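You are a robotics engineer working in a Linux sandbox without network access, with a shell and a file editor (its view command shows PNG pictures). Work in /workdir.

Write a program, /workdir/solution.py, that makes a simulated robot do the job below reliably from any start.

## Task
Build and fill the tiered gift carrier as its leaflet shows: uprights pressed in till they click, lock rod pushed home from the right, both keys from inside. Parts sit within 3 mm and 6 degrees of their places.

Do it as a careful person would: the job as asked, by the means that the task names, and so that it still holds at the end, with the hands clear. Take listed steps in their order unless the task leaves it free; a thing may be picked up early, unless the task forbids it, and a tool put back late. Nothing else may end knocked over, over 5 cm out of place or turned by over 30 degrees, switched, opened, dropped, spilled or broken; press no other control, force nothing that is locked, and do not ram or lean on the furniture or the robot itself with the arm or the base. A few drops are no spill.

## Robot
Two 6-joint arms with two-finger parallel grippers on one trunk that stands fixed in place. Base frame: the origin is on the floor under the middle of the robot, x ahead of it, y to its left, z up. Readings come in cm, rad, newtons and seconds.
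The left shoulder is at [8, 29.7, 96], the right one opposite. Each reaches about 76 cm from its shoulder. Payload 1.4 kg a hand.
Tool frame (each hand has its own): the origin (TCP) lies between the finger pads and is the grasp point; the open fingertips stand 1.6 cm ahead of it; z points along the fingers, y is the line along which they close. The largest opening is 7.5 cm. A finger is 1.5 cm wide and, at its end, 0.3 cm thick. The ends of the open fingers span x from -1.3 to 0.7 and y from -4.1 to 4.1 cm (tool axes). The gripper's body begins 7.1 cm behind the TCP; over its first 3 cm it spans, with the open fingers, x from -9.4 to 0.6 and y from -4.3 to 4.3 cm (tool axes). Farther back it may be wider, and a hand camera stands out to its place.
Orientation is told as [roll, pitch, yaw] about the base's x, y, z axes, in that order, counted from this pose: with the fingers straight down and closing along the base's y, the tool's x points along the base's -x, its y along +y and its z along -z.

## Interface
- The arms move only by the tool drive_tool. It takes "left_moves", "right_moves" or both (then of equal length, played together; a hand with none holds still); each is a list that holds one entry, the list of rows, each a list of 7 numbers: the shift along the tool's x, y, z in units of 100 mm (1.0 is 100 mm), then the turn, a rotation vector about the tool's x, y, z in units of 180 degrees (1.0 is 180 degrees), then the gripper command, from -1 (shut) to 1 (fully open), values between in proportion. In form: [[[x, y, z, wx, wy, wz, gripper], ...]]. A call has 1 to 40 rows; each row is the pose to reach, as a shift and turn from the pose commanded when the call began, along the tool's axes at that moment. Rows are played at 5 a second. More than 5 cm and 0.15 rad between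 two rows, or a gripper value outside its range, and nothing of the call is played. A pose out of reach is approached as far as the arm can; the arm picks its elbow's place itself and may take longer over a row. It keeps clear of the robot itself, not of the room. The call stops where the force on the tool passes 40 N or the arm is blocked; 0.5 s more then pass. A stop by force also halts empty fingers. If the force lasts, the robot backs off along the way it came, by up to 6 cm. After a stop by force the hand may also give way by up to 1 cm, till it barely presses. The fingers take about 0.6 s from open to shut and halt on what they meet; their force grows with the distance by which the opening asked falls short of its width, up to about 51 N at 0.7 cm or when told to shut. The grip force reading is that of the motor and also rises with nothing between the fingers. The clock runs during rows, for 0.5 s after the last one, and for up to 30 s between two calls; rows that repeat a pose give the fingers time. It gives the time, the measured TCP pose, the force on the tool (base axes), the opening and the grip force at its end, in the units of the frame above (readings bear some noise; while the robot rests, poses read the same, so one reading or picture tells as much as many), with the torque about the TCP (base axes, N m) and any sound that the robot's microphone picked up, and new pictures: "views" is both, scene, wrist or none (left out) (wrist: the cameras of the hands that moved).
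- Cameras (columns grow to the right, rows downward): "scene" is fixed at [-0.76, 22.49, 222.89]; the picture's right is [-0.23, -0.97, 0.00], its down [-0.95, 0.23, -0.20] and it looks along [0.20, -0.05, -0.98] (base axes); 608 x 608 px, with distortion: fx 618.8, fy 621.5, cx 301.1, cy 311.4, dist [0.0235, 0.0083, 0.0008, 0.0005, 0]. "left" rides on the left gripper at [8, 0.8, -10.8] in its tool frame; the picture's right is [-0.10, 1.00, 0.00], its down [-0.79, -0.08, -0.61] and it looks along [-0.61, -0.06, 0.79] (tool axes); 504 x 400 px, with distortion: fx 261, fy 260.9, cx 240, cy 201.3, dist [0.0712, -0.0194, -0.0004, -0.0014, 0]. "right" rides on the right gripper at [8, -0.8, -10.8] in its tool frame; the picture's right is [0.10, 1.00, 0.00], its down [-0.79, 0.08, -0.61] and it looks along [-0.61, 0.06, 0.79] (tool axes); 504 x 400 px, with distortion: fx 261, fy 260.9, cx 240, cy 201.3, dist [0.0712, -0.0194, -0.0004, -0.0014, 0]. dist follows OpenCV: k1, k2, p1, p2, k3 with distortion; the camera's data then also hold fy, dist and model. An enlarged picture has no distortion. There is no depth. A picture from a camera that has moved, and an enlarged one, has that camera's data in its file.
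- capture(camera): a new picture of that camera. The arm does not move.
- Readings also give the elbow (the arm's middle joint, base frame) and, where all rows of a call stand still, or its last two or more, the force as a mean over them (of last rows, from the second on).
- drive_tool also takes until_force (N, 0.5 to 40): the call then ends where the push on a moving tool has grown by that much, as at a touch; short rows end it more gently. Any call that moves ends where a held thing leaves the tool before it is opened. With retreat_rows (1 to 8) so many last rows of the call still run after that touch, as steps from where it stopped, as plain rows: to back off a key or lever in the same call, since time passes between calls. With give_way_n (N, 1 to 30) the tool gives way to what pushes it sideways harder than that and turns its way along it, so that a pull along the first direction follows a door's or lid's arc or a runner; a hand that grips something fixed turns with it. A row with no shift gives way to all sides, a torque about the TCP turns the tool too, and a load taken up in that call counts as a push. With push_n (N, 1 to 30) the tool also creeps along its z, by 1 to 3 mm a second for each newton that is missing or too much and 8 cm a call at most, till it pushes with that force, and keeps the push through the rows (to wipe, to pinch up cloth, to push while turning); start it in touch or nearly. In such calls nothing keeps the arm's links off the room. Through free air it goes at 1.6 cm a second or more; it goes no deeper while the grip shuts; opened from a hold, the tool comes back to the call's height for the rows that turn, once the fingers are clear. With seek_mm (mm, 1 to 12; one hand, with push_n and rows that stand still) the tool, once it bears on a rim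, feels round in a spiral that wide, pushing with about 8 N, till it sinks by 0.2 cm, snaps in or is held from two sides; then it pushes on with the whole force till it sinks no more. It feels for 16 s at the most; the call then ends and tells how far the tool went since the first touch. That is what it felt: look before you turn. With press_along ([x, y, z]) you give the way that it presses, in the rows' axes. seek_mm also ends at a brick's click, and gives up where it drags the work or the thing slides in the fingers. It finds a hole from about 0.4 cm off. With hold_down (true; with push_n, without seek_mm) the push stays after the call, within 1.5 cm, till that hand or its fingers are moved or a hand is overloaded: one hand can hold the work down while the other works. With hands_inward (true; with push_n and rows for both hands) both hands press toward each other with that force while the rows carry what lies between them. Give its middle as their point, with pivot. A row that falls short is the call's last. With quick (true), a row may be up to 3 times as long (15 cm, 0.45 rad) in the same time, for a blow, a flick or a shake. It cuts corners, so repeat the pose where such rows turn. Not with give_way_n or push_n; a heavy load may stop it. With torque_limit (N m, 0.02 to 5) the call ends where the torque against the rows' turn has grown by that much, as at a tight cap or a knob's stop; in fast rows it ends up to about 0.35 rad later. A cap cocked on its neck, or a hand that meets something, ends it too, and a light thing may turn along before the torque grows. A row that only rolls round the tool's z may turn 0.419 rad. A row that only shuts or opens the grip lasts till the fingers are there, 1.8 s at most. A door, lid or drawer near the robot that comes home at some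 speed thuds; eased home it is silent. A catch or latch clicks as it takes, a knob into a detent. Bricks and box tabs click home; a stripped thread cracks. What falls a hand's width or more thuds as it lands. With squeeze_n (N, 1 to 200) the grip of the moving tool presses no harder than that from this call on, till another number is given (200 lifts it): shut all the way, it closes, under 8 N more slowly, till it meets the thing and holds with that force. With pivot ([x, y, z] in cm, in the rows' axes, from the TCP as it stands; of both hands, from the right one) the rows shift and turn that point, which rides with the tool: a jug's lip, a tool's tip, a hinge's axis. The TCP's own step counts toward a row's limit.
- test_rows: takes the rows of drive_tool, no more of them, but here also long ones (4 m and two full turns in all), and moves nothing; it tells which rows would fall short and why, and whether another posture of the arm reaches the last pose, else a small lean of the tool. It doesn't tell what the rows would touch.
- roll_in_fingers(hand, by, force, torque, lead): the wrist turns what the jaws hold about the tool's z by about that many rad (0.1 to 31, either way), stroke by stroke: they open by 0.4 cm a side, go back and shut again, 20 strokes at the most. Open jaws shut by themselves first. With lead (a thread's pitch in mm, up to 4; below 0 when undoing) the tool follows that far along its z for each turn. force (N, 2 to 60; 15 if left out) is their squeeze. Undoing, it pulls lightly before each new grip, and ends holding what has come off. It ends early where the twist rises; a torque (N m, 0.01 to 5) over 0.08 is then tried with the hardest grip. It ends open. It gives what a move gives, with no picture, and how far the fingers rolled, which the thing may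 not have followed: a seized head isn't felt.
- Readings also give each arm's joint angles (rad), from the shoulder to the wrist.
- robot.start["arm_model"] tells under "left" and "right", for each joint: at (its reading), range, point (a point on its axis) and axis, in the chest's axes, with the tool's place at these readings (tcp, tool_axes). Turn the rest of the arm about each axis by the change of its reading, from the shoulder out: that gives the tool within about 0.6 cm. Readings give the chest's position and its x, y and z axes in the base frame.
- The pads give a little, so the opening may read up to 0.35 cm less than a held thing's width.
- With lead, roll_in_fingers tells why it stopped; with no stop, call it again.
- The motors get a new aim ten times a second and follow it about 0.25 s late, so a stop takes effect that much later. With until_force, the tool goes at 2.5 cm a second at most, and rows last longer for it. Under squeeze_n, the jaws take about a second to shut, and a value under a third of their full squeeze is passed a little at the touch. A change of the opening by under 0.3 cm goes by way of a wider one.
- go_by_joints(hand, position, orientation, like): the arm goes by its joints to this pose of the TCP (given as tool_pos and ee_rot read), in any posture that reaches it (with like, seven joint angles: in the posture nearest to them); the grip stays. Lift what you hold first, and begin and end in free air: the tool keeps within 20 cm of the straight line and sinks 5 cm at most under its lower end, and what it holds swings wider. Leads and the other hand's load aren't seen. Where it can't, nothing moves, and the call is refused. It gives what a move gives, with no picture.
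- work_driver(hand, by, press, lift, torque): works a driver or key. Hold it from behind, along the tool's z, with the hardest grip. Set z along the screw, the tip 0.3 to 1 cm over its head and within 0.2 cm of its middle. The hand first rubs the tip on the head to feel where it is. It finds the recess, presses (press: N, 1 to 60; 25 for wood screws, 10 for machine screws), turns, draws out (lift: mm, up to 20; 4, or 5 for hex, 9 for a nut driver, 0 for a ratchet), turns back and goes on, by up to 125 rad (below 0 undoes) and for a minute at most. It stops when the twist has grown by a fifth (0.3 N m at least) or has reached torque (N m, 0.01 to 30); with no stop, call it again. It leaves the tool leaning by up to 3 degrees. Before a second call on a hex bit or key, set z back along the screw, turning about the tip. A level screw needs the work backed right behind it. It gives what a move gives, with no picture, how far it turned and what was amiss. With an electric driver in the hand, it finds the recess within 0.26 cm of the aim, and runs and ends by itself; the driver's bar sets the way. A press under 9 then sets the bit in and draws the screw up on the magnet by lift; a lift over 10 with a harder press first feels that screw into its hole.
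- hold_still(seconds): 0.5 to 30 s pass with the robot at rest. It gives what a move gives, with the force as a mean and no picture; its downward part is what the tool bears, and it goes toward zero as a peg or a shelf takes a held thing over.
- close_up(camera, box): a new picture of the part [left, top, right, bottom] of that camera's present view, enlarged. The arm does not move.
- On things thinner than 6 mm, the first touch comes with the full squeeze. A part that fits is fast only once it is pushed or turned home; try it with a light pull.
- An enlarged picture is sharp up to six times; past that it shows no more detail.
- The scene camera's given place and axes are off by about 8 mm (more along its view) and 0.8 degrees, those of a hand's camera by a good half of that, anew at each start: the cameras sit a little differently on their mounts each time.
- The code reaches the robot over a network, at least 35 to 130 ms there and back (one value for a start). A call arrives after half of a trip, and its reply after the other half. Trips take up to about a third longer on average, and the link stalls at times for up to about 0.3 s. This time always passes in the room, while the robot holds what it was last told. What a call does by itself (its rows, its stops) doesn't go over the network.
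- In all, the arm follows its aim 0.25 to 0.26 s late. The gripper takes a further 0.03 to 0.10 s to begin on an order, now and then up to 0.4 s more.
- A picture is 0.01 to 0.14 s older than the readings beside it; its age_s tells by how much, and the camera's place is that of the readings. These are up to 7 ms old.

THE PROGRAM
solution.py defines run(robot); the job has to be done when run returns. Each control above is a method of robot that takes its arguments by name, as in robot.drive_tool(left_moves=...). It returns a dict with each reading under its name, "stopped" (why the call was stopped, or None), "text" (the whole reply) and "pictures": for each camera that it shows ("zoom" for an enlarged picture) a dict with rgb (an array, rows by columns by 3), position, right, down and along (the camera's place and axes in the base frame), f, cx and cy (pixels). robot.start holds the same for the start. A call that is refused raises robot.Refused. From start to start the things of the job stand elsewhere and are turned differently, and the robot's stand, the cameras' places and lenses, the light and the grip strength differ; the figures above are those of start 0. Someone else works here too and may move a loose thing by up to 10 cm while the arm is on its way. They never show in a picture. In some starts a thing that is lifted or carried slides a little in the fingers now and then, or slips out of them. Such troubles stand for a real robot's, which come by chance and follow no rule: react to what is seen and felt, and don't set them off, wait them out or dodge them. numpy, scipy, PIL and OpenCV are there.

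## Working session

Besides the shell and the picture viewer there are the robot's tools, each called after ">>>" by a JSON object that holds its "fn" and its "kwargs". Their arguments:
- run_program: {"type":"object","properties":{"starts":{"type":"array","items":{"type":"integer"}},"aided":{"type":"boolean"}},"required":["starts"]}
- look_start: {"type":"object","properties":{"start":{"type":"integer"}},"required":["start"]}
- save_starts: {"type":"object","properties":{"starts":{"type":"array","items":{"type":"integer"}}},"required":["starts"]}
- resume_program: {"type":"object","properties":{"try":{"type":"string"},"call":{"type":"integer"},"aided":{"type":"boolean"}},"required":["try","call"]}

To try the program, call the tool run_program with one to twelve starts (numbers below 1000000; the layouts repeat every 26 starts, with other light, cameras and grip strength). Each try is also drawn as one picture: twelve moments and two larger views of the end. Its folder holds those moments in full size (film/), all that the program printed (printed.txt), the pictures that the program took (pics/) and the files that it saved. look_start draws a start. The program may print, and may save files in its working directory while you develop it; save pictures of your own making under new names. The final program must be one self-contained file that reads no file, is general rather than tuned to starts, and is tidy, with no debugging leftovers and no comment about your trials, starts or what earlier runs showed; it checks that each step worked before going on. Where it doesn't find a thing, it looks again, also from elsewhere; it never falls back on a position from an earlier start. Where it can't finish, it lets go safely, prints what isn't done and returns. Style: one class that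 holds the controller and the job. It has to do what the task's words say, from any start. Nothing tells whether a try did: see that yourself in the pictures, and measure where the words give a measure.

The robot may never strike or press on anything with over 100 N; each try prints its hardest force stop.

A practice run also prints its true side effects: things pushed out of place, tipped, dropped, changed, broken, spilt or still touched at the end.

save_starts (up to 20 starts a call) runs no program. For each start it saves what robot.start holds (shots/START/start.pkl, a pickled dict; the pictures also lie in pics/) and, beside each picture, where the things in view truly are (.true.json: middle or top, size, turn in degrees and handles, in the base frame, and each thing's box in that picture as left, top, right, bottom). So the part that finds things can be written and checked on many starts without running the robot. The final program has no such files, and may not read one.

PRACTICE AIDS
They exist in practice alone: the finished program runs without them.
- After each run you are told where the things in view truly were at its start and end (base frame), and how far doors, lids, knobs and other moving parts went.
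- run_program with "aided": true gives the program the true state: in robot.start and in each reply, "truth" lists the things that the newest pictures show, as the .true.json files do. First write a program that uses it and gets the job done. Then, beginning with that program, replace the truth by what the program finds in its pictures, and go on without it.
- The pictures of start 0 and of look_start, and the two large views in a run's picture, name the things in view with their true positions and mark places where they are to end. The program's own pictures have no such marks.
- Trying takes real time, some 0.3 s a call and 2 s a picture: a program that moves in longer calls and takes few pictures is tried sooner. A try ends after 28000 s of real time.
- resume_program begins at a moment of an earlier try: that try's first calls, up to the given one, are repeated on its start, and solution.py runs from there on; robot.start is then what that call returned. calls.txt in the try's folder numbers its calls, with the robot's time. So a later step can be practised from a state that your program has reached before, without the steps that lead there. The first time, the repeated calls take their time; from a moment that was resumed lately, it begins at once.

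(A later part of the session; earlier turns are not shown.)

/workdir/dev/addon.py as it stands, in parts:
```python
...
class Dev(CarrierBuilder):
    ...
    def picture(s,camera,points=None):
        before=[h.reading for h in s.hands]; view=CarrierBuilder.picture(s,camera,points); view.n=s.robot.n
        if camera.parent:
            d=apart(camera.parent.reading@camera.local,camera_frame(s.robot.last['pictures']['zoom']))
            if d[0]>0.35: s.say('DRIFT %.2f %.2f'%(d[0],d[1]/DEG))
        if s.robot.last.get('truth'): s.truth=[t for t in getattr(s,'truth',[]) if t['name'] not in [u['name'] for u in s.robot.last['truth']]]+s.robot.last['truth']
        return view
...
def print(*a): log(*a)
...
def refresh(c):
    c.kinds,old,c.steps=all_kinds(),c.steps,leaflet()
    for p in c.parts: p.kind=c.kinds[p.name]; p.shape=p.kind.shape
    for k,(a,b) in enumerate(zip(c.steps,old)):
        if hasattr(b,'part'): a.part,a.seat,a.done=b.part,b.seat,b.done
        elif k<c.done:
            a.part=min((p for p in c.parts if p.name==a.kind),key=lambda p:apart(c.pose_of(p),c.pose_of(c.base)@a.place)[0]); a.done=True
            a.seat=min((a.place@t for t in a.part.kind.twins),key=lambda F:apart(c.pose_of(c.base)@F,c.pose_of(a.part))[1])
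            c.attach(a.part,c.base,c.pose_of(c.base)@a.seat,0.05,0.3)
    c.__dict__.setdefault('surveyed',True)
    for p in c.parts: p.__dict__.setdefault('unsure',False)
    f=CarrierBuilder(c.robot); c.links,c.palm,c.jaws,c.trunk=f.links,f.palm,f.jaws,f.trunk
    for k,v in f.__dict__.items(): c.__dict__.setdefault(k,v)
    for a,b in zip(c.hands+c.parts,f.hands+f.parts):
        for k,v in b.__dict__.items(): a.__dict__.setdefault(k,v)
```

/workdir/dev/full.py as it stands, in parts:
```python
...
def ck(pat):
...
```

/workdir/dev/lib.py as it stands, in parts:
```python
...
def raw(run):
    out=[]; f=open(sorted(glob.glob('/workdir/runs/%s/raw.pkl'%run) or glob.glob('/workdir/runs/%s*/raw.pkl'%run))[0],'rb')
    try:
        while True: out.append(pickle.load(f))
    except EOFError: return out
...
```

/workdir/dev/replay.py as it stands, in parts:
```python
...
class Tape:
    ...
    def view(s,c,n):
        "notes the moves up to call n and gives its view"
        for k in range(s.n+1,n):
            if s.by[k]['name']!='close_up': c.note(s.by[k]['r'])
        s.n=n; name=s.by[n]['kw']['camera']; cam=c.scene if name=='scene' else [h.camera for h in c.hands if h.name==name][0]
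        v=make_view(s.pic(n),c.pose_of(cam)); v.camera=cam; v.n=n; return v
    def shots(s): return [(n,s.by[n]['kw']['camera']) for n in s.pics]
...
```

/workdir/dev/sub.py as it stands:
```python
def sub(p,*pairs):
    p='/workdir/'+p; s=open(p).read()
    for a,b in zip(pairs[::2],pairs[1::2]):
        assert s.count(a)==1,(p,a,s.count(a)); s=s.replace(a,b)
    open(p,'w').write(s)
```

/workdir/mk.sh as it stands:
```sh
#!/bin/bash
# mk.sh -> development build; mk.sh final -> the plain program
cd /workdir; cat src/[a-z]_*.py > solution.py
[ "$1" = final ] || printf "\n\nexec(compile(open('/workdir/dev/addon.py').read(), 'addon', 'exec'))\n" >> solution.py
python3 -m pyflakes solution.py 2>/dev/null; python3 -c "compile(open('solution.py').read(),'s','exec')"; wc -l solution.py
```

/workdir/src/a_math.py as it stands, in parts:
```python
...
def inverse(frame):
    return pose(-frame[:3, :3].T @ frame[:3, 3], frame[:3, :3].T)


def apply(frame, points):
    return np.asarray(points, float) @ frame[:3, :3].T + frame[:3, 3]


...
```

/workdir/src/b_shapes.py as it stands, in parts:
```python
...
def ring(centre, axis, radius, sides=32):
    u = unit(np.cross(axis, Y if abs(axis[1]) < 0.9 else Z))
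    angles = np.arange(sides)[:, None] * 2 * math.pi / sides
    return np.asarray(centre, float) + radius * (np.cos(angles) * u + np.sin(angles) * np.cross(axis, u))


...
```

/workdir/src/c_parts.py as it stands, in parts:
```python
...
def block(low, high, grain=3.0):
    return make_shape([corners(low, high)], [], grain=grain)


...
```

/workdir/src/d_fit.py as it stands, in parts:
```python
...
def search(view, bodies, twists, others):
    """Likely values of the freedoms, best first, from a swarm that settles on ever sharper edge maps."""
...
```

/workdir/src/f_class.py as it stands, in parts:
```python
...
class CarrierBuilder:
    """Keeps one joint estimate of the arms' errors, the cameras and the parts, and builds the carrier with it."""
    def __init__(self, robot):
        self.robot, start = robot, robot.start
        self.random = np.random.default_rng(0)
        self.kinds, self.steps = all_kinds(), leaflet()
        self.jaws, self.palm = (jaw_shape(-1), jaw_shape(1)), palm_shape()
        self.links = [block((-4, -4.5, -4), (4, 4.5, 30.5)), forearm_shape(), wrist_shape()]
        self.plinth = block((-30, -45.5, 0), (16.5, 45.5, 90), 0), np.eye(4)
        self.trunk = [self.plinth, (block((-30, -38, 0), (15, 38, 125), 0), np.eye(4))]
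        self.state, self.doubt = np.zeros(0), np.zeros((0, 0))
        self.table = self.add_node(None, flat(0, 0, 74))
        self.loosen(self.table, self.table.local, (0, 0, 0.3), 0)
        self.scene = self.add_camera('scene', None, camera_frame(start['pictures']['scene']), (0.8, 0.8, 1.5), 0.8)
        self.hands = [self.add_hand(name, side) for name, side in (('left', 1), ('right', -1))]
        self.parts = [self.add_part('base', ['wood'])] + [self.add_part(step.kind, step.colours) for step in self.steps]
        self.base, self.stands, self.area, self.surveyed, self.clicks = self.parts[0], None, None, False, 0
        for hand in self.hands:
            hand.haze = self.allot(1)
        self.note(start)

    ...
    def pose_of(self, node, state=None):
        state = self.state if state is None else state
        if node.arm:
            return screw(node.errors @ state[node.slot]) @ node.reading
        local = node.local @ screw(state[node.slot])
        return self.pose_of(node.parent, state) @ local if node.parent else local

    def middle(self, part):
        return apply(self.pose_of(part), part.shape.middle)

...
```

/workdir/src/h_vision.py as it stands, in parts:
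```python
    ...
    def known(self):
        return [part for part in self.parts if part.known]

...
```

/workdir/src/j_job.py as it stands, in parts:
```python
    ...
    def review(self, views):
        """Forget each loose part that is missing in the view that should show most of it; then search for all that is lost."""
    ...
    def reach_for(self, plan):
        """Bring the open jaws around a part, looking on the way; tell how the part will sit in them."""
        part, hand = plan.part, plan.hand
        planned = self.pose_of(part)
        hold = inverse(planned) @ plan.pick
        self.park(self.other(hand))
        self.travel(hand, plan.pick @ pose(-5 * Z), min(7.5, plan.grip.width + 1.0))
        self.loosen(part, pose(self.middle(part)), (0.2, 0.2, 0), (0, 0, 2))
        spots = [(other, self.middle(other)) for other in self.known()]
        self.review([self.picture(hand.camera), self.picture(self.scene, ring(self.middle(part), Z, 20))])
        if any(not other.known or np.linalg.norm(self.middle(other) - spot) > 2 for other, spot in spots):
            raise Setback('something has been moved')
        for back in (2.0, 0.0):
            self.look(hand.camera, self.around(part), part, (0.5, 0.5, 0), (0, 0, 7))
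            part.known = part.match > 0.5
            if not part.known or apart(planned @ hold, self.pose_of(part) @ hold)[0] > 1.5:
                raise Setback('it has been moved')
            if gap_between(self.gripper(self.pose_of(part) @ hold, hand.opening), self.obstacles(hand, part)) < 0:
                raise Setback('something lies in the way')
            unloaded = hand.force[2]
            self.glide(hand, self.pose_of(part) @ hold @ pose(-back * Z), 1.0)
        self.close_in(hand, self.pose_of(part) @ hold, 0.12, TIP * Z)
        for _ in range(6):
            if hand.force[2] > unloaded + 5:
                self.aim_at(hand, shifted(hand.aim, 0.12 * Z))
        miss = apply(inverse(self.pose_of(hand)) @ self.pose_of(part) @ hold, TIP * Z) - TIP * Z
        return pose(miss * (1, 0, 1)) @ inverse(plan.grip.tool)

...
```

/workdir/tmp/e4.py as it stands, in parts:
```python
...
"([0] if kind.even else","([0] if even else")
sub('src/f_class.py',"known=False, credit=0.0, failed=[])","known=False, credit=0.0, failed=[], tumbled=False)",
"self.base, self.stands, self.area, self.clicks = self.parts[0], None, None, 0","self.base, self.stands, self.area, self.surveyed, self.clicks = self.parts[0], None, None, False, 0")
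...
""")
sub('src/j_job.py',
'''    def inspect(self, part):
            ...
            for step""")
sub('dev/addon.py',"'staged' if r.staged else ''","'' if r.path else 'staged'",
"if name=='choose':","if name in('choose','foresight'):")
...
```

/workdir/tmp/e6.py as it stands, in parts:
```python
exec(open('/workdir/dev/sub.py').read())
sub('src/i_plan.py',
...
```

View /workdir/tmp/a.jpg

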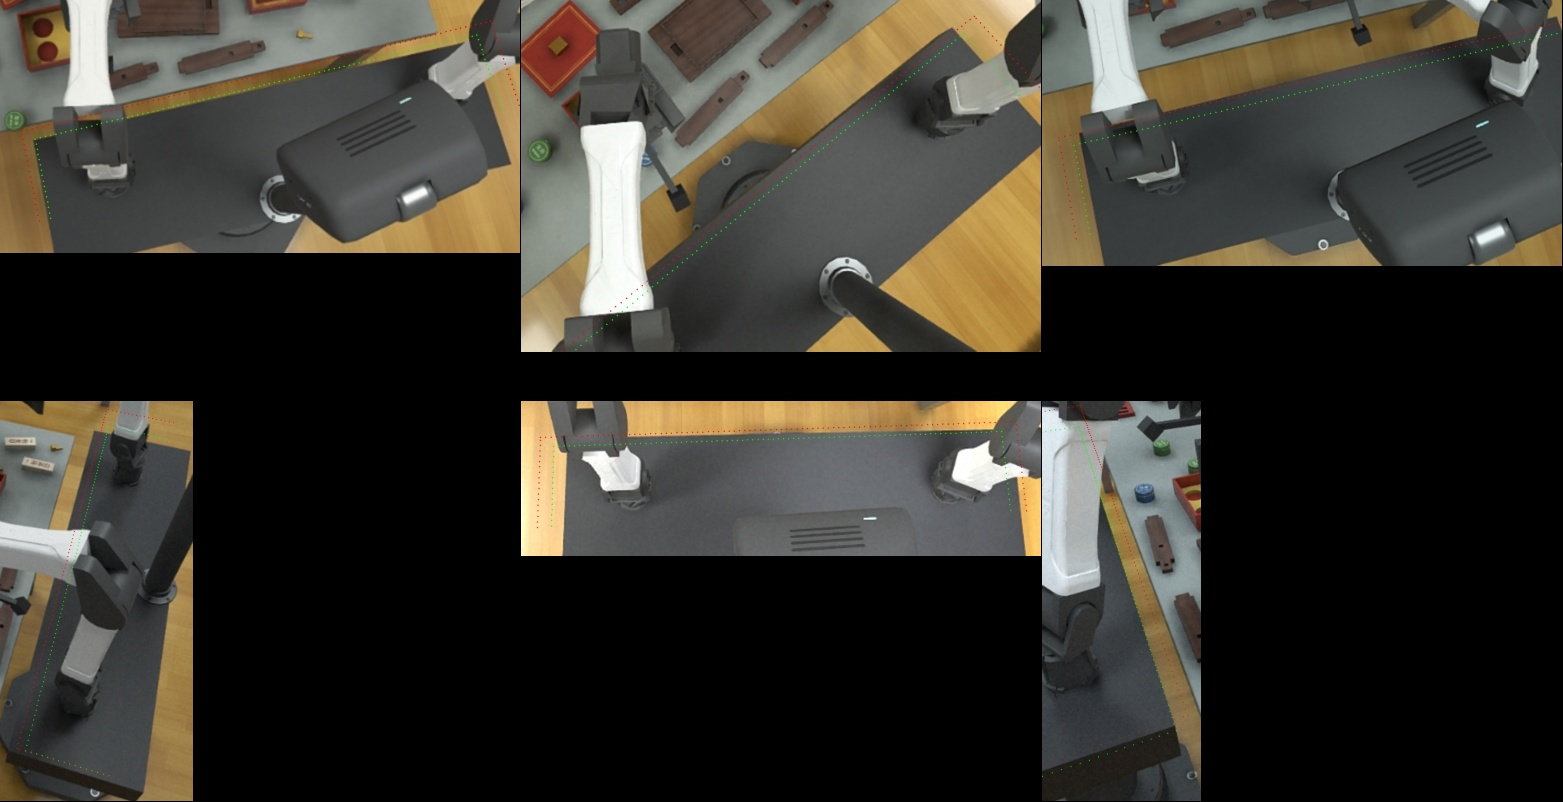

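```bash
cd /workdir && python3 - <<'E'
exec(open('dev/sub.py').read())
sub('src/f_class.py','block((-30, -45.5, 0), (16.5, 45.5, 90), 0)','block((-30, -45, 0), (16.5, 45, 88), 0)')
sub('src/j_job.py','''        spots = [(other, self.middle(other)) for other in self.known()]
        self.review([self.picture(hand.camera), self.picture(self.scene, ring(self.middle(part), Z, 20))])
''','''        spots, views = [(other, self.middle(other)) for other in self.known()], [self.picture(hand.camera)]
        self.review(views if part.failed else views + [self.picture(self.scene, ring(self.middle(part), Z, 20))])
''')
sub('dev/addon.py','c.links,c.palm,c.jaws,c.trunk=f.links,f.palm,f.jaws,f.trunk','c.links,c.palm,c.jaws,c.trunk,c.plinth=f.links,f.palm,f.jaws,f.trunk,f.plinth')
E
cat > tmp/ov.py <<'E'
exec(open('/workdir/dev/replay.py').read())
import sys
for run in sys.argv[1:]:
    t=Tape(run); c=CarrierBuilder(Record(start=t.start)); ns=[n for n,cam in t.shots() if cam=='scene'][:3]
    c.review([t.view(c,n) for n in ns]); e=ck(t.d+'/ck_*survey*'); out=[]
    for p in c.parts:
        if not p.known: out.append(p.name[:3]+'--'); continue
        d=min(np.linalg.norm(c.middle(p)[:2]-e.middle(q)[:2]) for q in e.parts if q.name==p.name)
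        out.append('%s%.0f%s'%(p.name[:3],100*p.credit,'!%.0f'%d if d>3.5 else ''))
    print(run,' '.join(out),flush=True)
E
(OMP_NUM_THREADS=1 python3 tmp/ov.py 039_start23 039_start24 039_start25 039_start28 > tmp/s1.txt 2>&1 & OMP_NUM_THREADS=1 python3 tmp/ov.py 039_start30 039_start31 039_start68 039_start71 > tmp/s2.txt 2>&1; wait); cat tmp/s1.txt tmp/s2.txt
```

```text
039_start23 bas87 upr98 upr95 rou97 tin98 tin97 tin97 tin97 slo88 fin96 fin83 fin76 lid98 rod97 bar97 key94 key94
039_start24 bas93 upr97 upr79 rou92 tin87 tin94 tin91 tin86 slo92 fin92 fin90 fin97 lid97 rod98 bar96 key97 key95
039_start25 bas92 upr95 upr94 rou98 tin94 tin98 tin97 tin94 slo97 fin84 fin81 fin97 lid94 rod97 bar97 key97 key96
039_start28 bas94 upr93 upr89 rou98 tin90!4 tin99!4 tin91!4 tin88!4 slo97 fin93 fin75 fin99 lid99!4 rod96 bar97 key95 key94
039_start30 bas74 upr97 upr86 rou74 tin93 tin98 tin95 tin91 slo75 fin85 fin84 fin97 lid86 rod97 bar87 key96 key94
039_start31 bas68 upr-- upr-- rou89!4 tin82!4 tin74!4 tin72!4 tin78!5 slo-- fin87 fin77 fin92 lid-- rod-- bar80!4 key96 key85
039_start68 bas89 upr96 upr93 rou96 tin94 tin98 tin96 tin94 slo92 fin89 fin84 fin99 lid97 rod97 bar97 key98 key96
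039_start71 bas79 upr92 upr62 rou89 tin98 tin98 tin97 tin95 slo93 fin91 fin78 fin99 lid91 rod98 bar92 key97 key97
```

```bash
cd /workdir && cat > tmp/sl.py <<'E'
exec(open('/workdir/dev/full.py').read())
import re
for d in sorted(glob.glob('runs/03[4-9]_start*')+glob.glob('runs/03[0-2]_start*')+glob.glob('runs/02[6-9]_start*')+glob.glob('runs/04*_start*')):
    if not os.path.exists(d+'/raw.pkl') or not glob.glob(d+'/ck_*') or d.endswith('038_start46'): continue
    try: R=raw(d[5:]); c=ck(d+'/ck_*')
    except Exception as e: continue
    B=c.pose_of(c.base); by={e['n']:e for e in R if e['name']=='aim'}
    for e in R:
        if e['name']=='drive_tool' and 'left the tool' in str(e['r']['stopped']):
            a=by.get(e['n'])
            if not a: continue
            p=a['reading'][:3,3]; q=apply(inverse(B),p)
            print(d[5:],e['n'],a['load'],'row',re.search(r'row (\d+)',e['r']['stopped']).group(1),'of',a['rows'],'gone %.0f'%np.linalg.norm(p-a['r0'][:3,3]),'base',np.round(q))
E
OMP_NUM_THREADS=1 python3 tmp/sl.py
```

```text
027_start9 288 upright row 3 of 3 gone 3 base [-18. -13.   5.]
027_start9 310 upright row 14 of 29 gone 8 base [-15. -12.  12.]
028_start2 1067 key row 1 of 4 gone 1 base [35. 27. 19.]
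029_start60 116 round row 1 of 32 gone 0 base [-22. -10.   7.]
029_start63 76 upright row 1 of 5 gone 0 base [-14. -13.   5.]
029_start63 232 tin row 20 of 30 gone 46 base [-5. 11. 20.]
032_start113 401 finger row 11 of 28 gone 14 base [31. 17.  9.]
032_start113 422 finger row 16 of 29 gone 27 base [12. 18. 12.]
032_start56 710 rod row 10 of 10 gone 8 base [32.  1. 12.]
032_start89 362 finger row 16 of 34 gone 16 base [21.  4.  7.]
036_start17 72 upright row 13 of 34 gone 8 base [ -2. -15.   8.]
036_start17 321 tin row 17 of 40 gone 18 base [-28.  -8.   6.]
036_start20 504 lid row 14 of 26 gone 17 base [-19.   7.  21.]
036_start22 420 finger row 18 of 33 gone 20 base [13.  8. 18.]
036_start40 807 key row 16 of 35 gone 14 base [27. -2.  4.]
036_start42 115 upright row 18 of 78 gone 17 base [-17. -12.   5.]
036_start42 668 lid row 8 of 25 gone 6 base [-20.  14.  10.]
036_start42 740 rod row 9 of 19 gone 5 base [37.  8.  5.]
038_start68 442 finger row 4 of 4 gone 3 base [37. -8.  6.]
038_start68 498 finger row 4 of 4 gone 3 base [17. -4.  6.]
038_start68 917 key row 13 of 41 gone 9 base [29. -5.  5.]
038_start73 135 upright row 15 of 35 gone 10 base [  6. -11.  10.]
038_start73 403 tin row 10 of 31 gone 7 base [-26. -10.   6.]
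038_start73 613 finger row 11 of 40 gone 12 base [34.  1.  5.]
038_start74 694 bar row 13 of 22 gone 11 base [ 7. 14. 14.]
039_start28 140 round row 11 of 53 gone 6 base [-22.  -3.  10.]
039_start28 455 finger row 1 of 1 gone 0 base [24.  3.  4.]
039_start31 728 rod row 11 of 38 gone 7 base [36.  4.  5.]
039_start68 113 upright row 13 of 62 gone 7 base [45. -6. 12.]
039_start68 451 finger row 11 of 39 gone 10 base [39.  6. 13.]
```

```bash
cd /workdir && ./mk.sh
```

```text
2218 solution.py
```

>>> {"fn": "run_program", "kwargs": {"starts": [208,209,210,211,212,213,214,215,216,217,218,219]}}

```text
start 208: the program ran to its end; ended at 1800 s after 1008 calls; force stops 0; side effects: none; picture: runs/040_start208/film.png
truly, at the start (base frame, cm): carrier base middle [39.2, 11.8, 75.2], turned -101.0 degrees; round-welled tray middle [37.5, 35.0, 76.2], turned -90.0 degrees; slotted tray middle [41.1, -11.0, 76.2], turned -3.0 degrees; little tea tin middle [22.2, 47.7, 75.3], turned 165.0 degrees; little tea tin middle [41.8, 54.0, 75.3], turned 21.0 degrees; little tea tin middle [34.7, 52.7, 75.3], turned -17.0 degrees; little tea tin middle [58.8, 22.0, 75.3], turned 74.0 degrees; wrapped tea finger middle [34.6, -24.1, 75.1], turned -13.0 degrees; wrapped tea finger middle [40.9, -32.7, 75.1], turned -170.0 degrees; wrapped tea finger middle [47.2, -30.5, 75.1], turned -7.0 degrees; carrier lid middle [53.6, 39.7, 75.7], turned -76.0 degrees; lock rod middle [56.5, -14.4, 74.5], turned -99.0 degrees; carrier handle bar middle [52.6, 13.0, 74.6], turned -90.0 degrees; brass handle key middle [26.5, -15.0, 74.8], turned -113.0 degrees; brass handle key middle [40.4, -22.4, 74.8], turned 20.0 degrees; carrier upright middle [26.1, 26.1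, 74.6], turned -86.0 degrees
truly, at the end (base frame, cm): carrier base middle [39.2, 10.9, 75.2], turned -99.0 degrees; round-welled tray middle [39.2, 10.9, 78.1], turned 81.0 degrees; slotted tray middle [39.2, 10.8, 82.0], turned 81.0 degrees; little tea tin middle [37.1, 14.8, 78.1], turned -40.0 degrees; little tea tin middle [41.1, 6.9, 78.1], turned -53.0 degrees; little tea tin middle [36.1, 7.8, 78.1], turned 84.0 degrees; carrier lid middle [39.2, 10.8, 85.3], turned -99.0 degrees; lock rod middle [39.0, 10.3, 85.8], turned -100.0 degrees; carrier handle bar middle [39.1, 10.8, 91.2], turned -99.0 degrees; brass handle key middle [37.8, 2.4, 92.6], turned -99.0 degrees; brass handle key middle [40.6, 19.3, 92.6], turned 80.0 degrees; carrier upright middle [37.8, 2.3, 84.0], turned 81.0 degrees; carrier upright middle [40.6, 19.4, 84.0], turned 81.0 degrees
done 16

start 209: the program ran to its end; ended at 1325 s after 844 calls; force stops 0; side effects: none; picture: runs/040_start209/film.png
truly, at the start (base frame, cm): carrier base middle [45.4, -11.0, 75.2], turned -87.0 degrees; round-welled tray middle [43.4, 13.0, 76.2], turned -87.0 degrees; slotted tray middle [45.7, -32.9, 76.2], turned 1.0 degrees; little tea tin middle [44.9, 29.5, 75.3], turned -175.0 degrees; little tea tin middle [39.8, 39.4, 75.3], turned -145.0 degrees; little tea tin middle [32.3, 14.2, 75.3], turned -136.0 degrees; little tea tin middle [65.3, 34.8, 75.3], turned -110.0 degrees; wrapped tea finger middle [44.3, -49.9, 75.1], turned -156.0 degrees; wrapped tea finger middle [45.4, -60.3, 75.1], turned -60.0 degrees; wrapped tea finger middle [51.8, -48.3, 75.1], turned -8.0 degrees; carrier lid middle [59.1, 15.5, 75.7], turned -82.0 degrees; lock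 rod middle [59.7, -37.0, 74.5], turned -86.0 degrees; carrier handle bar middle [59.5, -8.3, 74.6], turned -89.0 degrees; brass handle key middle [36.8, -43.0, 74.8], turned -28.0 degrees; brass handle key middle [29.1, -47.7, 74.8], turned -33.0 degrees; carrier upright middle [31.6, -1.3, 74.6], turned -83.0 degrees
truly, at the end (base frame, cm): carrier base middle [45.6, -11.0, 75.2], turned -88.0 degrees; round-welled tray middle [45.6, -11.0, 78.1], turned -88.0 degrees; slotted tray middle [45.6, -10.9, 82.0], turned 92.0 degrees; little tea tin middle [48.1, -7.4, 78.1], turned 146.0 degrees; little tea tin middle [42.9, -7.5, 78.1], turned 148.0 degrees; little tea tin middle [48.4, -14.4, 78.1], turned 83.0 degrees; carrier lid middle [45.7, -11.0, 85.3], turned -88.0 degrees; lock rod middle [45.7, -11.6, 85.8], turned -88.0 degrees; carrier handle bar middle [45.6, -11.0, 91.2], turned -88.0 degrees; brass handle key middle [45.3, -2.5, 92.6], turned 92.0 degrees; brass handle key middle [45.9, -19.5, 92.6], turned -87.0 degrees; carrier upright middle [45.2, -2.3, 84.0], turned 92.0 degrees; carrier upright middle [45.9, -19.7, 84.0], turned 92.0 degrees; long top board middle [35.0, 71.0, 74.6], turned -90.0 degrees
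done 16

start 210: the program ran to its end; ended at 1751 s after 1075 calls; force stops 0; side effects: none; picture: runs/040_start210/film.png
truly, at the start (base frame, cm): carrier base middle [38.6, 13.7, 75.2], turned -96.0 degrees; round-welled tray middle [38.0, 35.5, 76.2], turned -90.0 degrees; slotted tray middle [38.6, -10.0, 76.2], turned -93.0 degrees; little tea tin middle [26.3, 60.0, 75.3], turned -155.0 degrees; little tea tin middle [38.7, 49.6, 75.3], turned 65.0 degrees; little tea tin middle [50.7, 54.1, 75.3], turned 5.0 degrees; little tea tin middle [34.2, 60.5, 75.3], turned 57.0 degrees; wrapped tea finger middle [28.7, -34.2, 75.1], turned 101.0 degrees; wrapped tea finger middle [48.5, -5.1, 75.1], turned 6.0 degrees; wrapped tea finger middle [40.6, -26.5, 75.1], turned -108.0 degrees; carrier lid middle [52.6, 38.2, 75.7], turned -93.0 degrees; lock rod middle [55.4, -8.8, 74.5], turned -89.0 degrees; carrier handle bar middle [52.1, 15.4, 74.6], turned -104.0 degrees; brass handle key middle [27.2, -14.0, 74.8], turned 1.0 degrees; brass handle key middle [25.5, -21.8, 74.8], turned -24.0 degrees; carrier upright middle [26.2, 29.1, 74.6], turned -98.0 degrees
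truly, at the end (base frame, cm): carrier base middle [38.8, 13.8, 75.2], turned -96.0 degrees; round-welled tray middle [38.8, 13.8, 78.1], turned 84.0 degrees; slotted tray middle [38.8, 13.8, 82.0], turned -95.0 degrees; little tea tin middle [41.7, 17.1, 78.1], turned 117.0 degrees; little tea tin middle [41.1, 9.9, 78.1], turned 35.0 degrees; little tea tin middle [36.6, 17.6, 78.1], turned -25.0 degrees; little tea tin middle [35.9, 10.4, 78.1], turned -36.0 degrees; wrapped tea finger middle [38.8, 13.8, 81.8], turned 85.0 degrees; carrier lid middle [38.8, 13.9, 85.3], turned -95.0 degrees; lock rod middle [38.8, 13.2, 85.8], turned -96.0 degrees; carrier handle bar middle [38.8, 13.8, 91.2], turned 84.0 degrees; brass handle key middle [39.7, 22.3, 92.6], turned 85.0 degrees; brass handle key middle [37.9, 5.3, 92.6], turned -94.0 degrees; carrier upright middle [39.7, 22.4, 84.0], turned -95.0 degrees; carrier upright middle [37.9, 5.2, 84.0], turned 84.0 degrees
done 16

start 211: the program ran to its end; ended at 1277 s after 839 calls; force stops 0; side effects: none; picture: runs/040_start211/film.png
truly, at the start (base frame, cm): carrier base middle [46.3, 6.8, 75.2], turned -94.0 degrees; round-welled tray middle [42.4, 30.2, 76.2], turned -92.0 degrees; slotted tray middle [46.7, -14.9, 76.2], turned -85.0 degrees; little tea tin middle [38.1, 49.8, 75.3], turned 68.0 degrees; little tea tin middle [48.9, 45.4, 75.3], turned -30.0 degrees; little tea tin middle [36.5, 56.5, 75.3], turned -175.0 degrees; little tea tin middle [59.1, 49.8, 75.3], turned 64.0 degrees; wrapped tea finger middle [39.2, -39.9, 75.1], turned -117.0 degrees; wrapped tea finger middle [42.9, -30.0, 75.1], turned 16.0 degrees; wrapped tea finger middle [52.5, -29.6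, 75.1], turned -120.0 degrees; carrier lid middle [57.8, 28.9, 75.7], turned -97.0 degrees; lock rod middle [62.5, -16.5, 74.5], turned -93.0 degrees; carrier handle bar middle [58.5, 7.9, 74.6], turned -92.0 degrees; brass handle key middle [36.7, -19.6, 74.8], turned 174.0 degrees; brass handle key middle [30.0, -17.0, 74.8], turned 64.0 degrees; carrier upright middle [31.0, 17.3, 74.6], turned -88.0 degrees
truly, at the end (base frame, cm): carrier base middle [46.4, 6.8, 75.2], turned -94.0 degrees; round-welled tray middle [46.4, 6.7, 78.1], turned -94.0 degrees; slotted tray middle [46.4, 6.7, 82.0], turned -95.0 degrees; little tea tin middle [49.3, 10.1, 78.1], turned 174.0 degrees; little tea tin middle [44.0, 10.4, 78.1], turned -60.0 degrees; little tea tin middle [48.8, 3.0, 78.1], turned 129.0 degrees; carrier lid middle [46.5, 6.7, 85.3], turned -95.0 degrees; lock rod middle [46.4, 6.1, 85.8], turned -94.0 degrees; carrier handle bar middle [46.4, 6.7, 91.2], turned -94.0 degrees; brass handle key middle [45.8, -1.8, 92.6], turned -95.0 degrees; brass handle key middle [47.1, 15.3, 92.6], turned 85.0 degrees; carrier upright middle [47.0, 15.4, 84.0], turned -94.0 degrees; carrier upright middle [45.8, -1.9, 84.0], turned 86.0 degrees
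done 16

start 212: the program ran to its end; ended at 1485 s after 905 calls; force stops 1, the hardest at 40 N; side effects: none; picture: runs/040_start212/film.png
truly, at the start (base frame, cm): carrier base middle [39.0, -1.0, 75.2], turned -96.0 degrees; round-welled tray middle [38.1, 22.0, 76.2], turned -85.0 degrees; slotted tray middle [37.9, -27.7, 76.2], turned -83.0 degrees; little tea tin middle [26.5, 36.2, 75.3], turned -44.0 degrees; little tea tin middle [28.7, 47.6, 75.3], turned 47.0 degrees; little tea tin middle [50.4, 33.1, 75.3], turned -32.0 degrees; little tea tin middle [43.0, 36.5, 75.3], turned 28.0 degrees; wrapped tea finger middle [48.9, -39.2, 75.1], turned 3.0 degrees; wrapped tea finger middle [35.4, -52.1, 75.1], turned -126.0 degrees; wrapped tea finger middle [53.5, -49.8, 75.1], turned 154.0 degrees; carrier lid middle [53.0, 20.5, 75.7], turned -90.0 degrees; lock rod middle [55.9, -27.8, 74.5], turned -84.0 degrees; carrier handle bar middle [53.2, -2.4, 74.6], turned -85.0 degrees; brass handle key middle [24.8, -24.2, 74.8], turned 4.0 degrees; brass handle key middle [35.6, -41.1, 74.8], turned -133.0 degrees; carrier upright middle [26.3, 11.1, 74.6], turned -102.0 degrees
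truly, at the end (base frame, cm): carrier base middle [38.8, -1.0, 75.2], turned -95.0 degrees; round-welled tray middle [38.8, -0.9, 78.1], turned -95.0 degrees; slotted tray middle [38.9, -1.0, 82.0], turned 85.0 degrees; little tea tin middle [41.6, 2.5, 78.1], turned 155.0 degrees; little tea tin middle [36.5, 2.8, 78.1], turned -72.0 degrees; little tea tin middle [41.2, -4.7, 78.1], turned -52.0 degrees; little tea tin middle [36.0, -4.2, 78.1], turned 21.0 degrees; carrier lid middle [38.9, -1.0, 85.3], turned -95.0 degrees; lock rod middle [38.8, -1.6, 85.8], turned -95.0 degrees; carrier handle bar middle [38.8, -1.0, 91.2], turned -95.0 degrees; brass handle key middle [38.1, -9.5, 92.6], turned -95.0 degrees; brass handle key middle [39.5, 7.5, 92.6], turned 80.0 degrees; carrier upright middle [39.5, 7.7, 84.0], turned -96.0 degrees; carrier upright middle [38.1, -9.6, 84.0], turned 85.0 degrees; long top board middle [30.0, 81.0, 74.6], turned -90.0 degrees
done 16

start 213: the program ran to its end; ended at 1660 s after 988 calls; force stops 0; side effects: none; picture: runs/040_start213/film.png
truly, at the start (base frame, cm): carrier base middle [40.0, 3.9, 75.2], turned -79.0 degrees; round-welled tray middle [38.0, 25.5, 76.2], turned -90.0 degrees; slotted tray middle [41.5, -21.3, 76.2], turned 85.0 degrees; little tea tin middle [38.8, 47.3, 75.3], turned -37.0 degrees; little tea tin middle [30.3, 45.7, 75.3], turned -9.0 degrees; little tea tin middle [35.0, 38.4, 75.3], turned -71.0 degrees; little tea tin middle [46.3, 50.9, 75.3], turned -24.0 degrees; wrapped tea finger middle [34.8, -44.0, 75.1], turned -73.0 degrees; wrapped tea finger middle [46.5, -36.8, 75.1], turned -40.0 degrees; wrapped tea finger middle [28.2, -37.1, 75.1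], turned 90.0 degrees; carrier lid middle [54.9, 26.5, 75.7], turned -93.0 degrees; lock rod middle [55.8, -22.1, 74.5], turned -79.0 degrees; carrier handle bar middle [55.2, 4.7, 74.6], turned -87.0 degrees; brass handle key middle [38.6, -33.9, 74.8], turned -173.0 degrees; brass handle key middle [24.9, -46.1, 74.8], turned -153.0 degrees; carrier upright middle [24.8, 14.8, 74.6], turned -89.0 degrees
truly, at the end (base frame, cm): carrier base middle [40.0, 3.9, 75.2], turned -78.0 degrees; round-welled tray middle [40.0, 4.0, 78.1], turned -78.0 degrees; slotted tray middle [40.0, 3.9, 82.0], turned 102.0 degrees; little tea tin middle [41.8, 8.0, 78.1], turned -101.0 degrees; little tea tin middle [36.8, 6.9, 78.1], turned 42.0 degrees; little tea tin middle [43.3, 1.0, 78.1], turned -150.0 degrees; little tea tin middle [38.1, 0.0, 78.1], turned -18.0 degrees; carrier lid middle [40.0, 3.9, 85.3], turned -79.0 degrees; lock rod middle [40.2, 3.3, 85.8], turned -78.0 degrees; carrier handle bar middle [40.0, 3.9, 91.2], turned -78.0 degrees; brass handle key middle [38.3, 12.2, 92.6], turned 103.0 degrees; brass handle key middle [41.7, -4.4, 92.6], turned -76.0 degrees; carrier upright middle [38.2, 12.4, 84.0], turned -77.0 degrees; carrier upright middle [41.7, -4.6, 84.0], turned 101.0 degrees
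done 16

start 214: the program ran to its end; ended at 1379 s after 868 calls; force stops 0; side effects: none; picture: runs/040_start214/film.png
truly, at the start (base frame, cm): carrier base middle [48.2, -5.3, 75.2], turned -86.0 degrees; round-welled tray middle [48.6, 16.0, 76.2], turned -92.0 degrees; slotted tray middle [49.9, -28.7, 76.2], turned -99.0 degrees; little tea tin middle [59.5, 36.1, 75.3], turned -53.0 degrees; little tea tin middle [68.2, 41.2, 75.3], turned -5.0 degrees; little tea tin middle [42.8, 31.0, 75.3], turned 171.0 degrees; little tea tin middle [36.9, 21.4, 75.3], turned -34.0 degrees; wrapped tea finger middle [51.0, -44.7, 75.1], turned -4.0 degrees; wrapped tea finger middle [43.1, -56.0, 75.1], turned -57.0 degrees; wrapped tea finger middle [60.1, -49.1, 75.1], turned 49.0 degrees; carrier lid middle [63.7, 19.8, 75.7], turned -86.0 degrees; lock rod middle [62.1, -32.0, 74.5], turned -92.0 degrees; carrier handle bar middle [64.0, -1.4, 74.6], turned -83.0 degrees; brass handle key middle [35.8, -35.4, 74.8], turned 138.0 degrees; brass handle key middle [44.6, -44.2, 74.8], turned -66.0 degrees; carrier upright middle [35.8, 5.8, 74.6], turned -94.0 degrees
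truly, at the end (base frame, cm): carrier base middle [48.4, -5.4, 75.2], turned -85.0 degrees; round-welled tray middle [48.4, -5.4, 78.1], turned -86.0 degrees; slotted tray middle [48.3, -5.4, 82.0], turned -86.0 degrees; little tea tin middle [51.2, -8.7, 78.1], turned 117.0 degrees; little tea tin middle [50.7, -1.7, 78.1], turned -71.0 degrees; carrier lid middle [48.4, -5.4, 85.3], turned -86.0 degrees; lock rod middle [48.6, -6.0, 85.8], turned -85.0 degrees; carrier handle bar middle [48.4, -5.4, 91.2], turned -85.0 degrees; brass handle key middle [49.1, -13.9, 92.6], turned -84.0 degrees; brass handle key middle [47.8, 3.1, 92.6], turned 93.0 degrees; carrier upright middle [47.7, 3.2, 84.0], turned -86.0 degrees; carrier upright middle [49.1, -14.1, 84.0], turned 94.0 degrees
done 16

start 215: the program ran to its end; ended at 1490 s after 930 calls; force stops 0; side effects: none; picture: runs/040_start215/film.png
truly, at the start (base frame, cm): carrier base middle [46.5, -1.1, 75.2], turned -92.0 degrees; round-welled tray middle [42.9, 25.3, 76.2], turned -87.0 degrees; slotted tray middle [43.0, -24.5, 76.2], turned -90.0 degrees; little tea tin middle [31.7, 42.2, 75.3], turned 169.0 degrees; little tea tin middle [29.8, 25.0, 75.3], turned -65.0 degrees; little tea tin middle [57.7, 35.6, 75.3], turned 63.0 degrees; little tea tin middle [39.3, 42.1, 75.3], turned 66.0 degrees; wrapped tea finger middle [45.9, -45.3, 75.1], turned -177.0 degrees; wrapped tea finger middle [59.3, -44.8, 75.1], turned -49.0 degrees; wrapped tea finger middle [53.0, -33.0, 75.1], turned -12.0 degrees; carrier lid middle [59.3, 22.1, 75.7], turned -85.0 degrees; lock rod middle [59.4, -22.8, 74.5], turned -100.0 degrees; carrier handle bar middle [59.7, 1.2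, 74.6], turned -86.0 degrees; brass handle key middle [33.6, -33.9, 74.8], turned -97.0 degrees; brass handle key middle [35.0, -38.9, 74.8], turned 116.0 degrees; carrier upright middle [32.0, 10.3, 74.6], turned -99.0 degrees
truly, at the end (base frame, cm): carrier base middle [46.3, -1.2, 75.2], turned -92.0 degrees; round-welled tray middle [46.3, -1.2, 78.1], turned -92.0 degrees; slotted tray middle [46.3, -1.2, 82.0], turned -92.0 degrees; little tea tin middle [49.0, 2.3, 78.1], turned 85.0 degrees; little tea tin middle [48.8, -4.8, 78.1], turned -1.0 degrees; little tea tin middle [43.6, -4.6, 78.1], turned 80.0 degrees; carrier lid middle [46.3, -1.2, 85.3], turned -92.0 degrees; lock rod middle [46.2, -1.8, 85.8], turned -92.0 degrees; carrier handle bar middle [46.3, -1.2, 91.2], turned -92.0 degrees; brass handle key middle [46.6, 7.3, 92.6], turned 88.0 degrees; brass handle key middle [46.0, -9.7, 92.6], turned -88.0 degrees; carrier upright middle [46.6, 7.5, 84.0], turned -92.0 degrees; carrier upright middle [46.1, -9.9, 84.0], turned 88.0 degrees
done 16

start 216: the program ran to its end; ended at 1636 s after 1049 calls; force stops 0; side effects: none; picture: runs/040_start216/film.png
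truly, at the start (base frame, cm): carrier base middle [44.7, 4.9, 75.2], turned -92.0 degrees; round-welled tray middle [42.2, 26.9, 76.2], turned -90.0 degrees; slotted tray middle [47.1, -23.6, 76.2], turned 180.0 degrees; little tea tin middle [34.4, 48.6, 75.3], turned 111.0 degrees; little tea tin middle [45.3, 41.7, 75.3], turned -113.0 degrees; little tea tin middle [48.5, 53.6, 75.3], turned -171.0 degrees; little tea tin middle [59.5, 43.9, 75.3], turned -66.0 degrees; wrapped tea finger middle [45.5, -12.5, 75.1], turned -67.0 degrees; wrapped tea finger middle [47.9, -43.2, 75.1], turned -175.0 degrees; wrapped tea finger middle [36.1, -45.0, 75.1], turned -92.0 degrees; carrier lid middle [58.0, 25.5, 75.7], turned -90.0 degrees; lock rod middle [61.5, -23.0, 74.5], turned -86.0 degrees; carrier handle bar middle [60.3, 3.8, 74.6], turned -87.0 degrees; brass handle key middle [47.5, -34.6, 74.8], turned -114.0 degrees; brass handle key middle [32.1, -32.4, 74.8], turned 161.0 degrees; carrier upright middle [31.1, 13.8, 74.6], turned -92.0 degrees
truly, at the end (base frame, cm): carrier base middle [44.7, 4.8, 75.2], turned -93.0 degrees; round-welled tray middle [44.7, 4.9, 78.1], turned -93.0 degrees; slotted tray middle [44.7, 4.8, 82.0], turned -93.0 degrees; little tea tin middle [47.5, 8.3, 78.1], turned -156.0 degrees; little tea tin middle [47.2, 1.2, 78.1], turned -146.0 degrees; little tea tin middle [42.2, 8.5, 78.1], turned 155.0 degrees; little tea tin middle [41.9, 1.5, 78.1], turned -166.0 degrees; wrapped tea finger middle [44.3, 0.2, 81.8], turned -93.0 degrees; carrier lid middle [44.7, 4.8, 85.3], turned -93.0 degrees; lock rod middle [44.8, 4.2, 85.8], turned -93.0 degrees; carrier handle bar middle [44.7, 4.9, 91.2], turned -93.0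 degrees; brass handle key middle [45.1, 13.3, 92.6], turned 84.0 degrees; brass handle key middle [44.4, -3.7, 92.6], turned -91.0 degrees; carrier upright middle [45.1, 13.5, 84.0], turned -92.0 degrees; carrier upright middle [44.3, -3.8, 84.0], turned 87.0 degrees
done 16

start 217: the program ran to its end; ended at 1333 s after 868 calls; force stops 0; side effects: none; picture: runs/040_start217/film.png
truly, at the start (base frame, cm): carrier base middle [43.1, -3.6, 75.2], turned -91.0 degrees; round-welled tray middle [43.0, 20.5, 76.2], turned -90.0 degrees; slotted tray middle [48.5, -26.9, 76.2], turned -91.0 degrees; little tea tin middle [31.5, 27.6, 75.3], turned 70.0 degrees; little tea tin middle [33.1, 38.6, 75.3], turned -110.0 degrees; little tea tin middle [40.0, 36.8, 75.3], turned -19.0 degrees; little tea tin middle [61.5, 40.9, 75.3], turned 111.0 degrees; wrapped tea finger middle [53.7, -47.6, 75.1], turned 0.0 degrees; wrapped tea finger middle [43.5, -40.5, 75.1], turned 108.0 degrees; wrapped tea finger middle [35.0, -47.7, 75.1], turned 109.0 degrees; carrier lid middle [57.8, 22.5, 75.7], turned -91.0 degrees; lock rod middle [62.6, -24.8, 74.5], turned -93.0 degrees; carrier handle bar middle [56.7, -1.3, 74.6], turned -78.0 degrees; brass handle key middle [36.9, -25.2, 74.8], turned 42.0 degrees; brass handle key middle [35.5, -34.6, 74.8], turned 7.0 degrees; carrier upright middle [31.3, 13.0, 74.6], turned -85.0 degrees
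truly, at the end (base frame, cm): carrier base middle [43.1, -3.6, 75.2], turned -91.0 degrees; round-welled tray middle [43.2, -3.6, 78.1], turned -91.0 degrees; slotted tray middle [43.1, -3.6, 82.0], turned -91.0 degrees; little tea tin middle [45.7, 0.0, 78.1], turned -59.0 degrees; little tea tin middle [40.7, 0.0, 78.1], turned -75.0 degrees; little tea tin middle [45.7, -7.2, 78.1], turned -108.0 degrees; little tea tin middle [40.5, -7.1, 78.1], turned 109.0 degrees; carrier lid middle [43.2, -3.6, 85.3], turned -91.0 degrees; lock rod middle [43.0, -4.2, 85.8], turned -90.0 degrees; carrier handle bar middle [43.1, -3.6, 91.2], turned -91.0 degrees; brass handle key middle [43.3, 5.0, 92.6], turned 89.0 degrees; brass handle key middle [43.1, -12.1, 92.6], turned -91.0 degrees; carrier upright middle [43.0, -12.3, 84.0], turned 90.0 degrees; carrier upright middle [43.2, 5.1, 84.0], turned 89.0 degrees
done 16

start 218: the program ran to its end; ended at 1425 s after 923 calls; force stops 0; side effects: none; picture: runs/040_start218/film.png
truly, at the start (base frame, cm): carrier base middle [40.5, -2.6, 75.2], turned -85.0 degrees; round-welled tray middle [38.0, 23.1, 76.2], turned -86.0 degrees; slotted tray middle [42.9, -23.9, 76.2], turned -89.0 degrees; little tea tin middle [41.4, 44.5, 75.3], turned 85.0 degrees; little tea tin middle [38.9, 37.9, 75.3], turned 171.0 degrees; little tea tin middle [27.4, 45.5, 75.3], turned 21.0 degrees; little tea tin middle [51.9, 38.7, 75.3], turned -134.0 degrees; wrapped tea finger middle [34.0, -46.1, 75.1], turned -172.0 degrees; wrapped tea finger middle [33.1, -31.2, 75.1], turned -10.0 degrees; wrapped tea finger middle [50.6, -46.5, 75.1], turned 16.0 degrees; carrier lid middle [53.3, 20.4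, 75.7], turned -90.0 degrees; lock rod middle [57.1, -31.1, 74.5], turned -96.0 degrees; carrier handle bar middle [56.6, -4.0, 74.6], turned -91.0 degrees; brass handle key middle [23.4, -33.9, 74.8], turned -142.0 degrees; brass handle key middle [25.0, -38.8, 74.8], turned -8.0 degrees; carrier upright middle [27.2, 7.6, 74.6], turned -90.0 degrees
truly, at the end (base frame, cm): carrier base middle [40.4, -2.7, 75.2], turned -85.0 degrees; round-welled tray middle [40.4, -2.7, 78.1], turned -85.0 degrees; slotted tray middle [40.3, -2.7, 82.0], turned -85.0 degrees; little tea tin middle [42.5, 1.1, 78.1], turned 84.0 degrees; little tea tin middle [43.3, -5.9, 78.1], turned 104.0 degrees; little tea tin middle [38.1, -6.4, 78.1], turned -141.0 degrees; carrier lid middle [40.3, -2.7, 85.3], turned -85.0 degrees; lock rod middle [40.3, -3.3, 85.8], turned -85.0 degrees; carrier handle bar middle [40.4, -2.7, 91.2], turned -85.0 degrees; brass handle key middle [41.2, -11.2, 92.6], turned -83.0 degrees; brass handle key middle [39.7, 5.8, 92.6], turned 95.0 degrees; carrier upright middle [41.2, -11.3, 84.0], turned 95.0 degrees; carrier upright middle [39.6, 6.0, 84.0], turned 95.0 degrees
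done 16

start 219: the program ran to its end; ended at 1390 s after 843 calls; force stops 1, the hardest at 40 N; side effects: none; picture: runs/040_start219/film.png
truly, at the start (base frame, cm): carrier base middle [39.1, -4.9, 75.2], turned -86.0 degrees; round-welled tray middle [38.8, 17.9, 76.2], turned -87.0 degrees; slotted tray middle [45.6, -29.9, 76.2], turned -93.0 degrees; little tea tin middle [34.7, 46.5, 75.3], turned 105.0 degrees; little tea tin middle [49.0, 43.2, 75.3], turned -115.0 degrees; little tea tin middle [26.2, 27.0, 75.3], turned -9.0 degrees; little tea tin middle [40.1, 33.8, 75.3], turned 101.0 degrees; wrapped tea finger middle [31.0, -33.8, 75.1], turned 137.0 degrees; wrapped tea finger middle [33.8, -51.6, 75.1], turned 94.0 degrees; wrapped tea finger middle [44.8, -50.2, 75.1], turned -30.0 degrees; carrier lid middle [53.4, 20.4, 75.7], turned -89.0 degrees; lock rod middle [55.9, -25.4, 74.5], turned -86.0 degrees; carrier handle bar middle [56.2, -0.8, 74.6], turned -85.0 degrees; brass handle key middle [34.3, -23.0, 74.8], turned -148.0 degrees; carrier upright middle [25.1, 8.7, 74.6], turned -96.0 degrees; carrier upright middle [25.1, -17.9, 74.6], turned -91.0 degrees
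truly, at the end (base frame, cm): carrier base middle [39.0, -4.9, 75.2], turned -86.0 degrees; round-welled tray middle [39.0, -5.0, 78.1], turned -86.0 degrees; slotted tray middle [38.9, -5.0, 82.0], turned -86.0 degrees; little tea tin middle [41.3, -1.3, 78.1], turned -132.0 degrees; little tea tin middle [41.8, -8.3, 78.1], turned -141.0 degrees; little tea tin middle [36.2, -1.6, 78.1], turned -90.0 degrees; little tea tin middle [36.7, -8.7, 78.1], turned 58.0 degrees; carrier lid middle [39.0, -5.0, 85.3], turned -86.0 degrees; lock rod middle [39.0, -5.6, 85.8], turned -86.0 degrees; carrier handle bar middle [39.0, -5.0, 91.2], turned -86.0 degrees; brass handle key middle [39.6, -13.5, 92.6], turned -86.0 degrees; brass handle key middle [38.5, 3.6, 92.6], turned 94.0 degrees; carrier upright middle [39.5, -13.6, 84.0], turned 94.0 degrees; carrier upright middle [38.4, 3.7, 84.0], turned 94.0 degrees; long top board middle [30.0, 81.0, 74.6], turned -90.0 degrees
done 16
```

```bash
cd /workdir; cp -r src tmp/src_v12; for r in runs/040_*; do echo == $r $(grep -c RETHOUGHT $r/log.txt); grep -E "^[a-z].*: " $r/log.txt | cut -c1-120; done; python3 - <<'E'
import re,glob
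for r in sorted(glob.glob('runs/040_*')):
    L=[l for l in open(r+'/log.txt') if 'DONE' in l]
    print(r[-3:],'rise',max(float(re.search(r'rise (\S+)',l).group(1)) for l in L if 'rise' in l),'keyyaw',[re.search(r'yaw (\S+)',l).group(1) for l in L if 'key' in l])
E
```

```text
== runs/040_start208 23
right tea finger: it does not sit in its place
right tea finger: it does not sit in its place
== runs/040_start209 6
== runs/040_start210 11
right tea finger: it has been moved
right tea finger: it does not sit in its place
== runs/040_start211 3
== runs/040_start212 15
left upright: stopped in row 3 (right hand): the force on the tool passed its limit at 40 N (the readings are from after
right key: stopped in row 10 (right hand): the held thing left the tool; the commanded pose is now the measured one
== runs/040_start213 7
right tea finger: it does not sit in its place
right key: stopped in row 12 (right hand): the held thing left the tool; the commanded pose is now the measured one
right key: it has been moved
== runs/040_start214 6
left upright: something has been moved
== runs/040_start215 19
lock rod: the carrier has moved
== runs/040_start216 14
back left tin: stopped in row 13 (left hand): the held thing left the tool; the commanded pose is now the measured one
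back left tin: it has slipped from the jaws
front right tin: stopped in row 20 (left hand): the held thing left the tool; the commanded pose is now the measured one
left tea finger: something has been moved
right key: the arm does not reach
== runs/040_start217 16
== runs/040_start218 14
right tea finger: it does not sit in its place
== runs/040_start219 5
left upright: stopped in row 3 (right hand): the force on the tool passed its limit at 40 N (the readings are from after
left upright: something has been moved
208 rise 0.19 keyyaw ['-1.0', '0.4']
209 rise 0.16 keyyaw ['0.1', '0.9']
210 rise 0.17 keyyaw ['-0.0', '2.6']
211 rise 0.17 keyyaw ['-0.8', '0.5']
212 rise 0.13 keyyaw ['-3.8', '-0.1']
213 rise 0.13 keyyaw ['-0.1', '1.8']
214 rise 0.19 keyyaw ['0.5', '1.9']
215 rise 0.15 keyyaw ['-0.7', '4.3']
216 rise 0.14 keyyaw ['-4.4', '2.5']
217 rise 0.26 keyyaw ['-0.9', '-1.5']
218 rise 0.22 keyyaw ['1.3', '2.4']
219 rise 0.24 keyyaw ['-1.0', '0.2']
```

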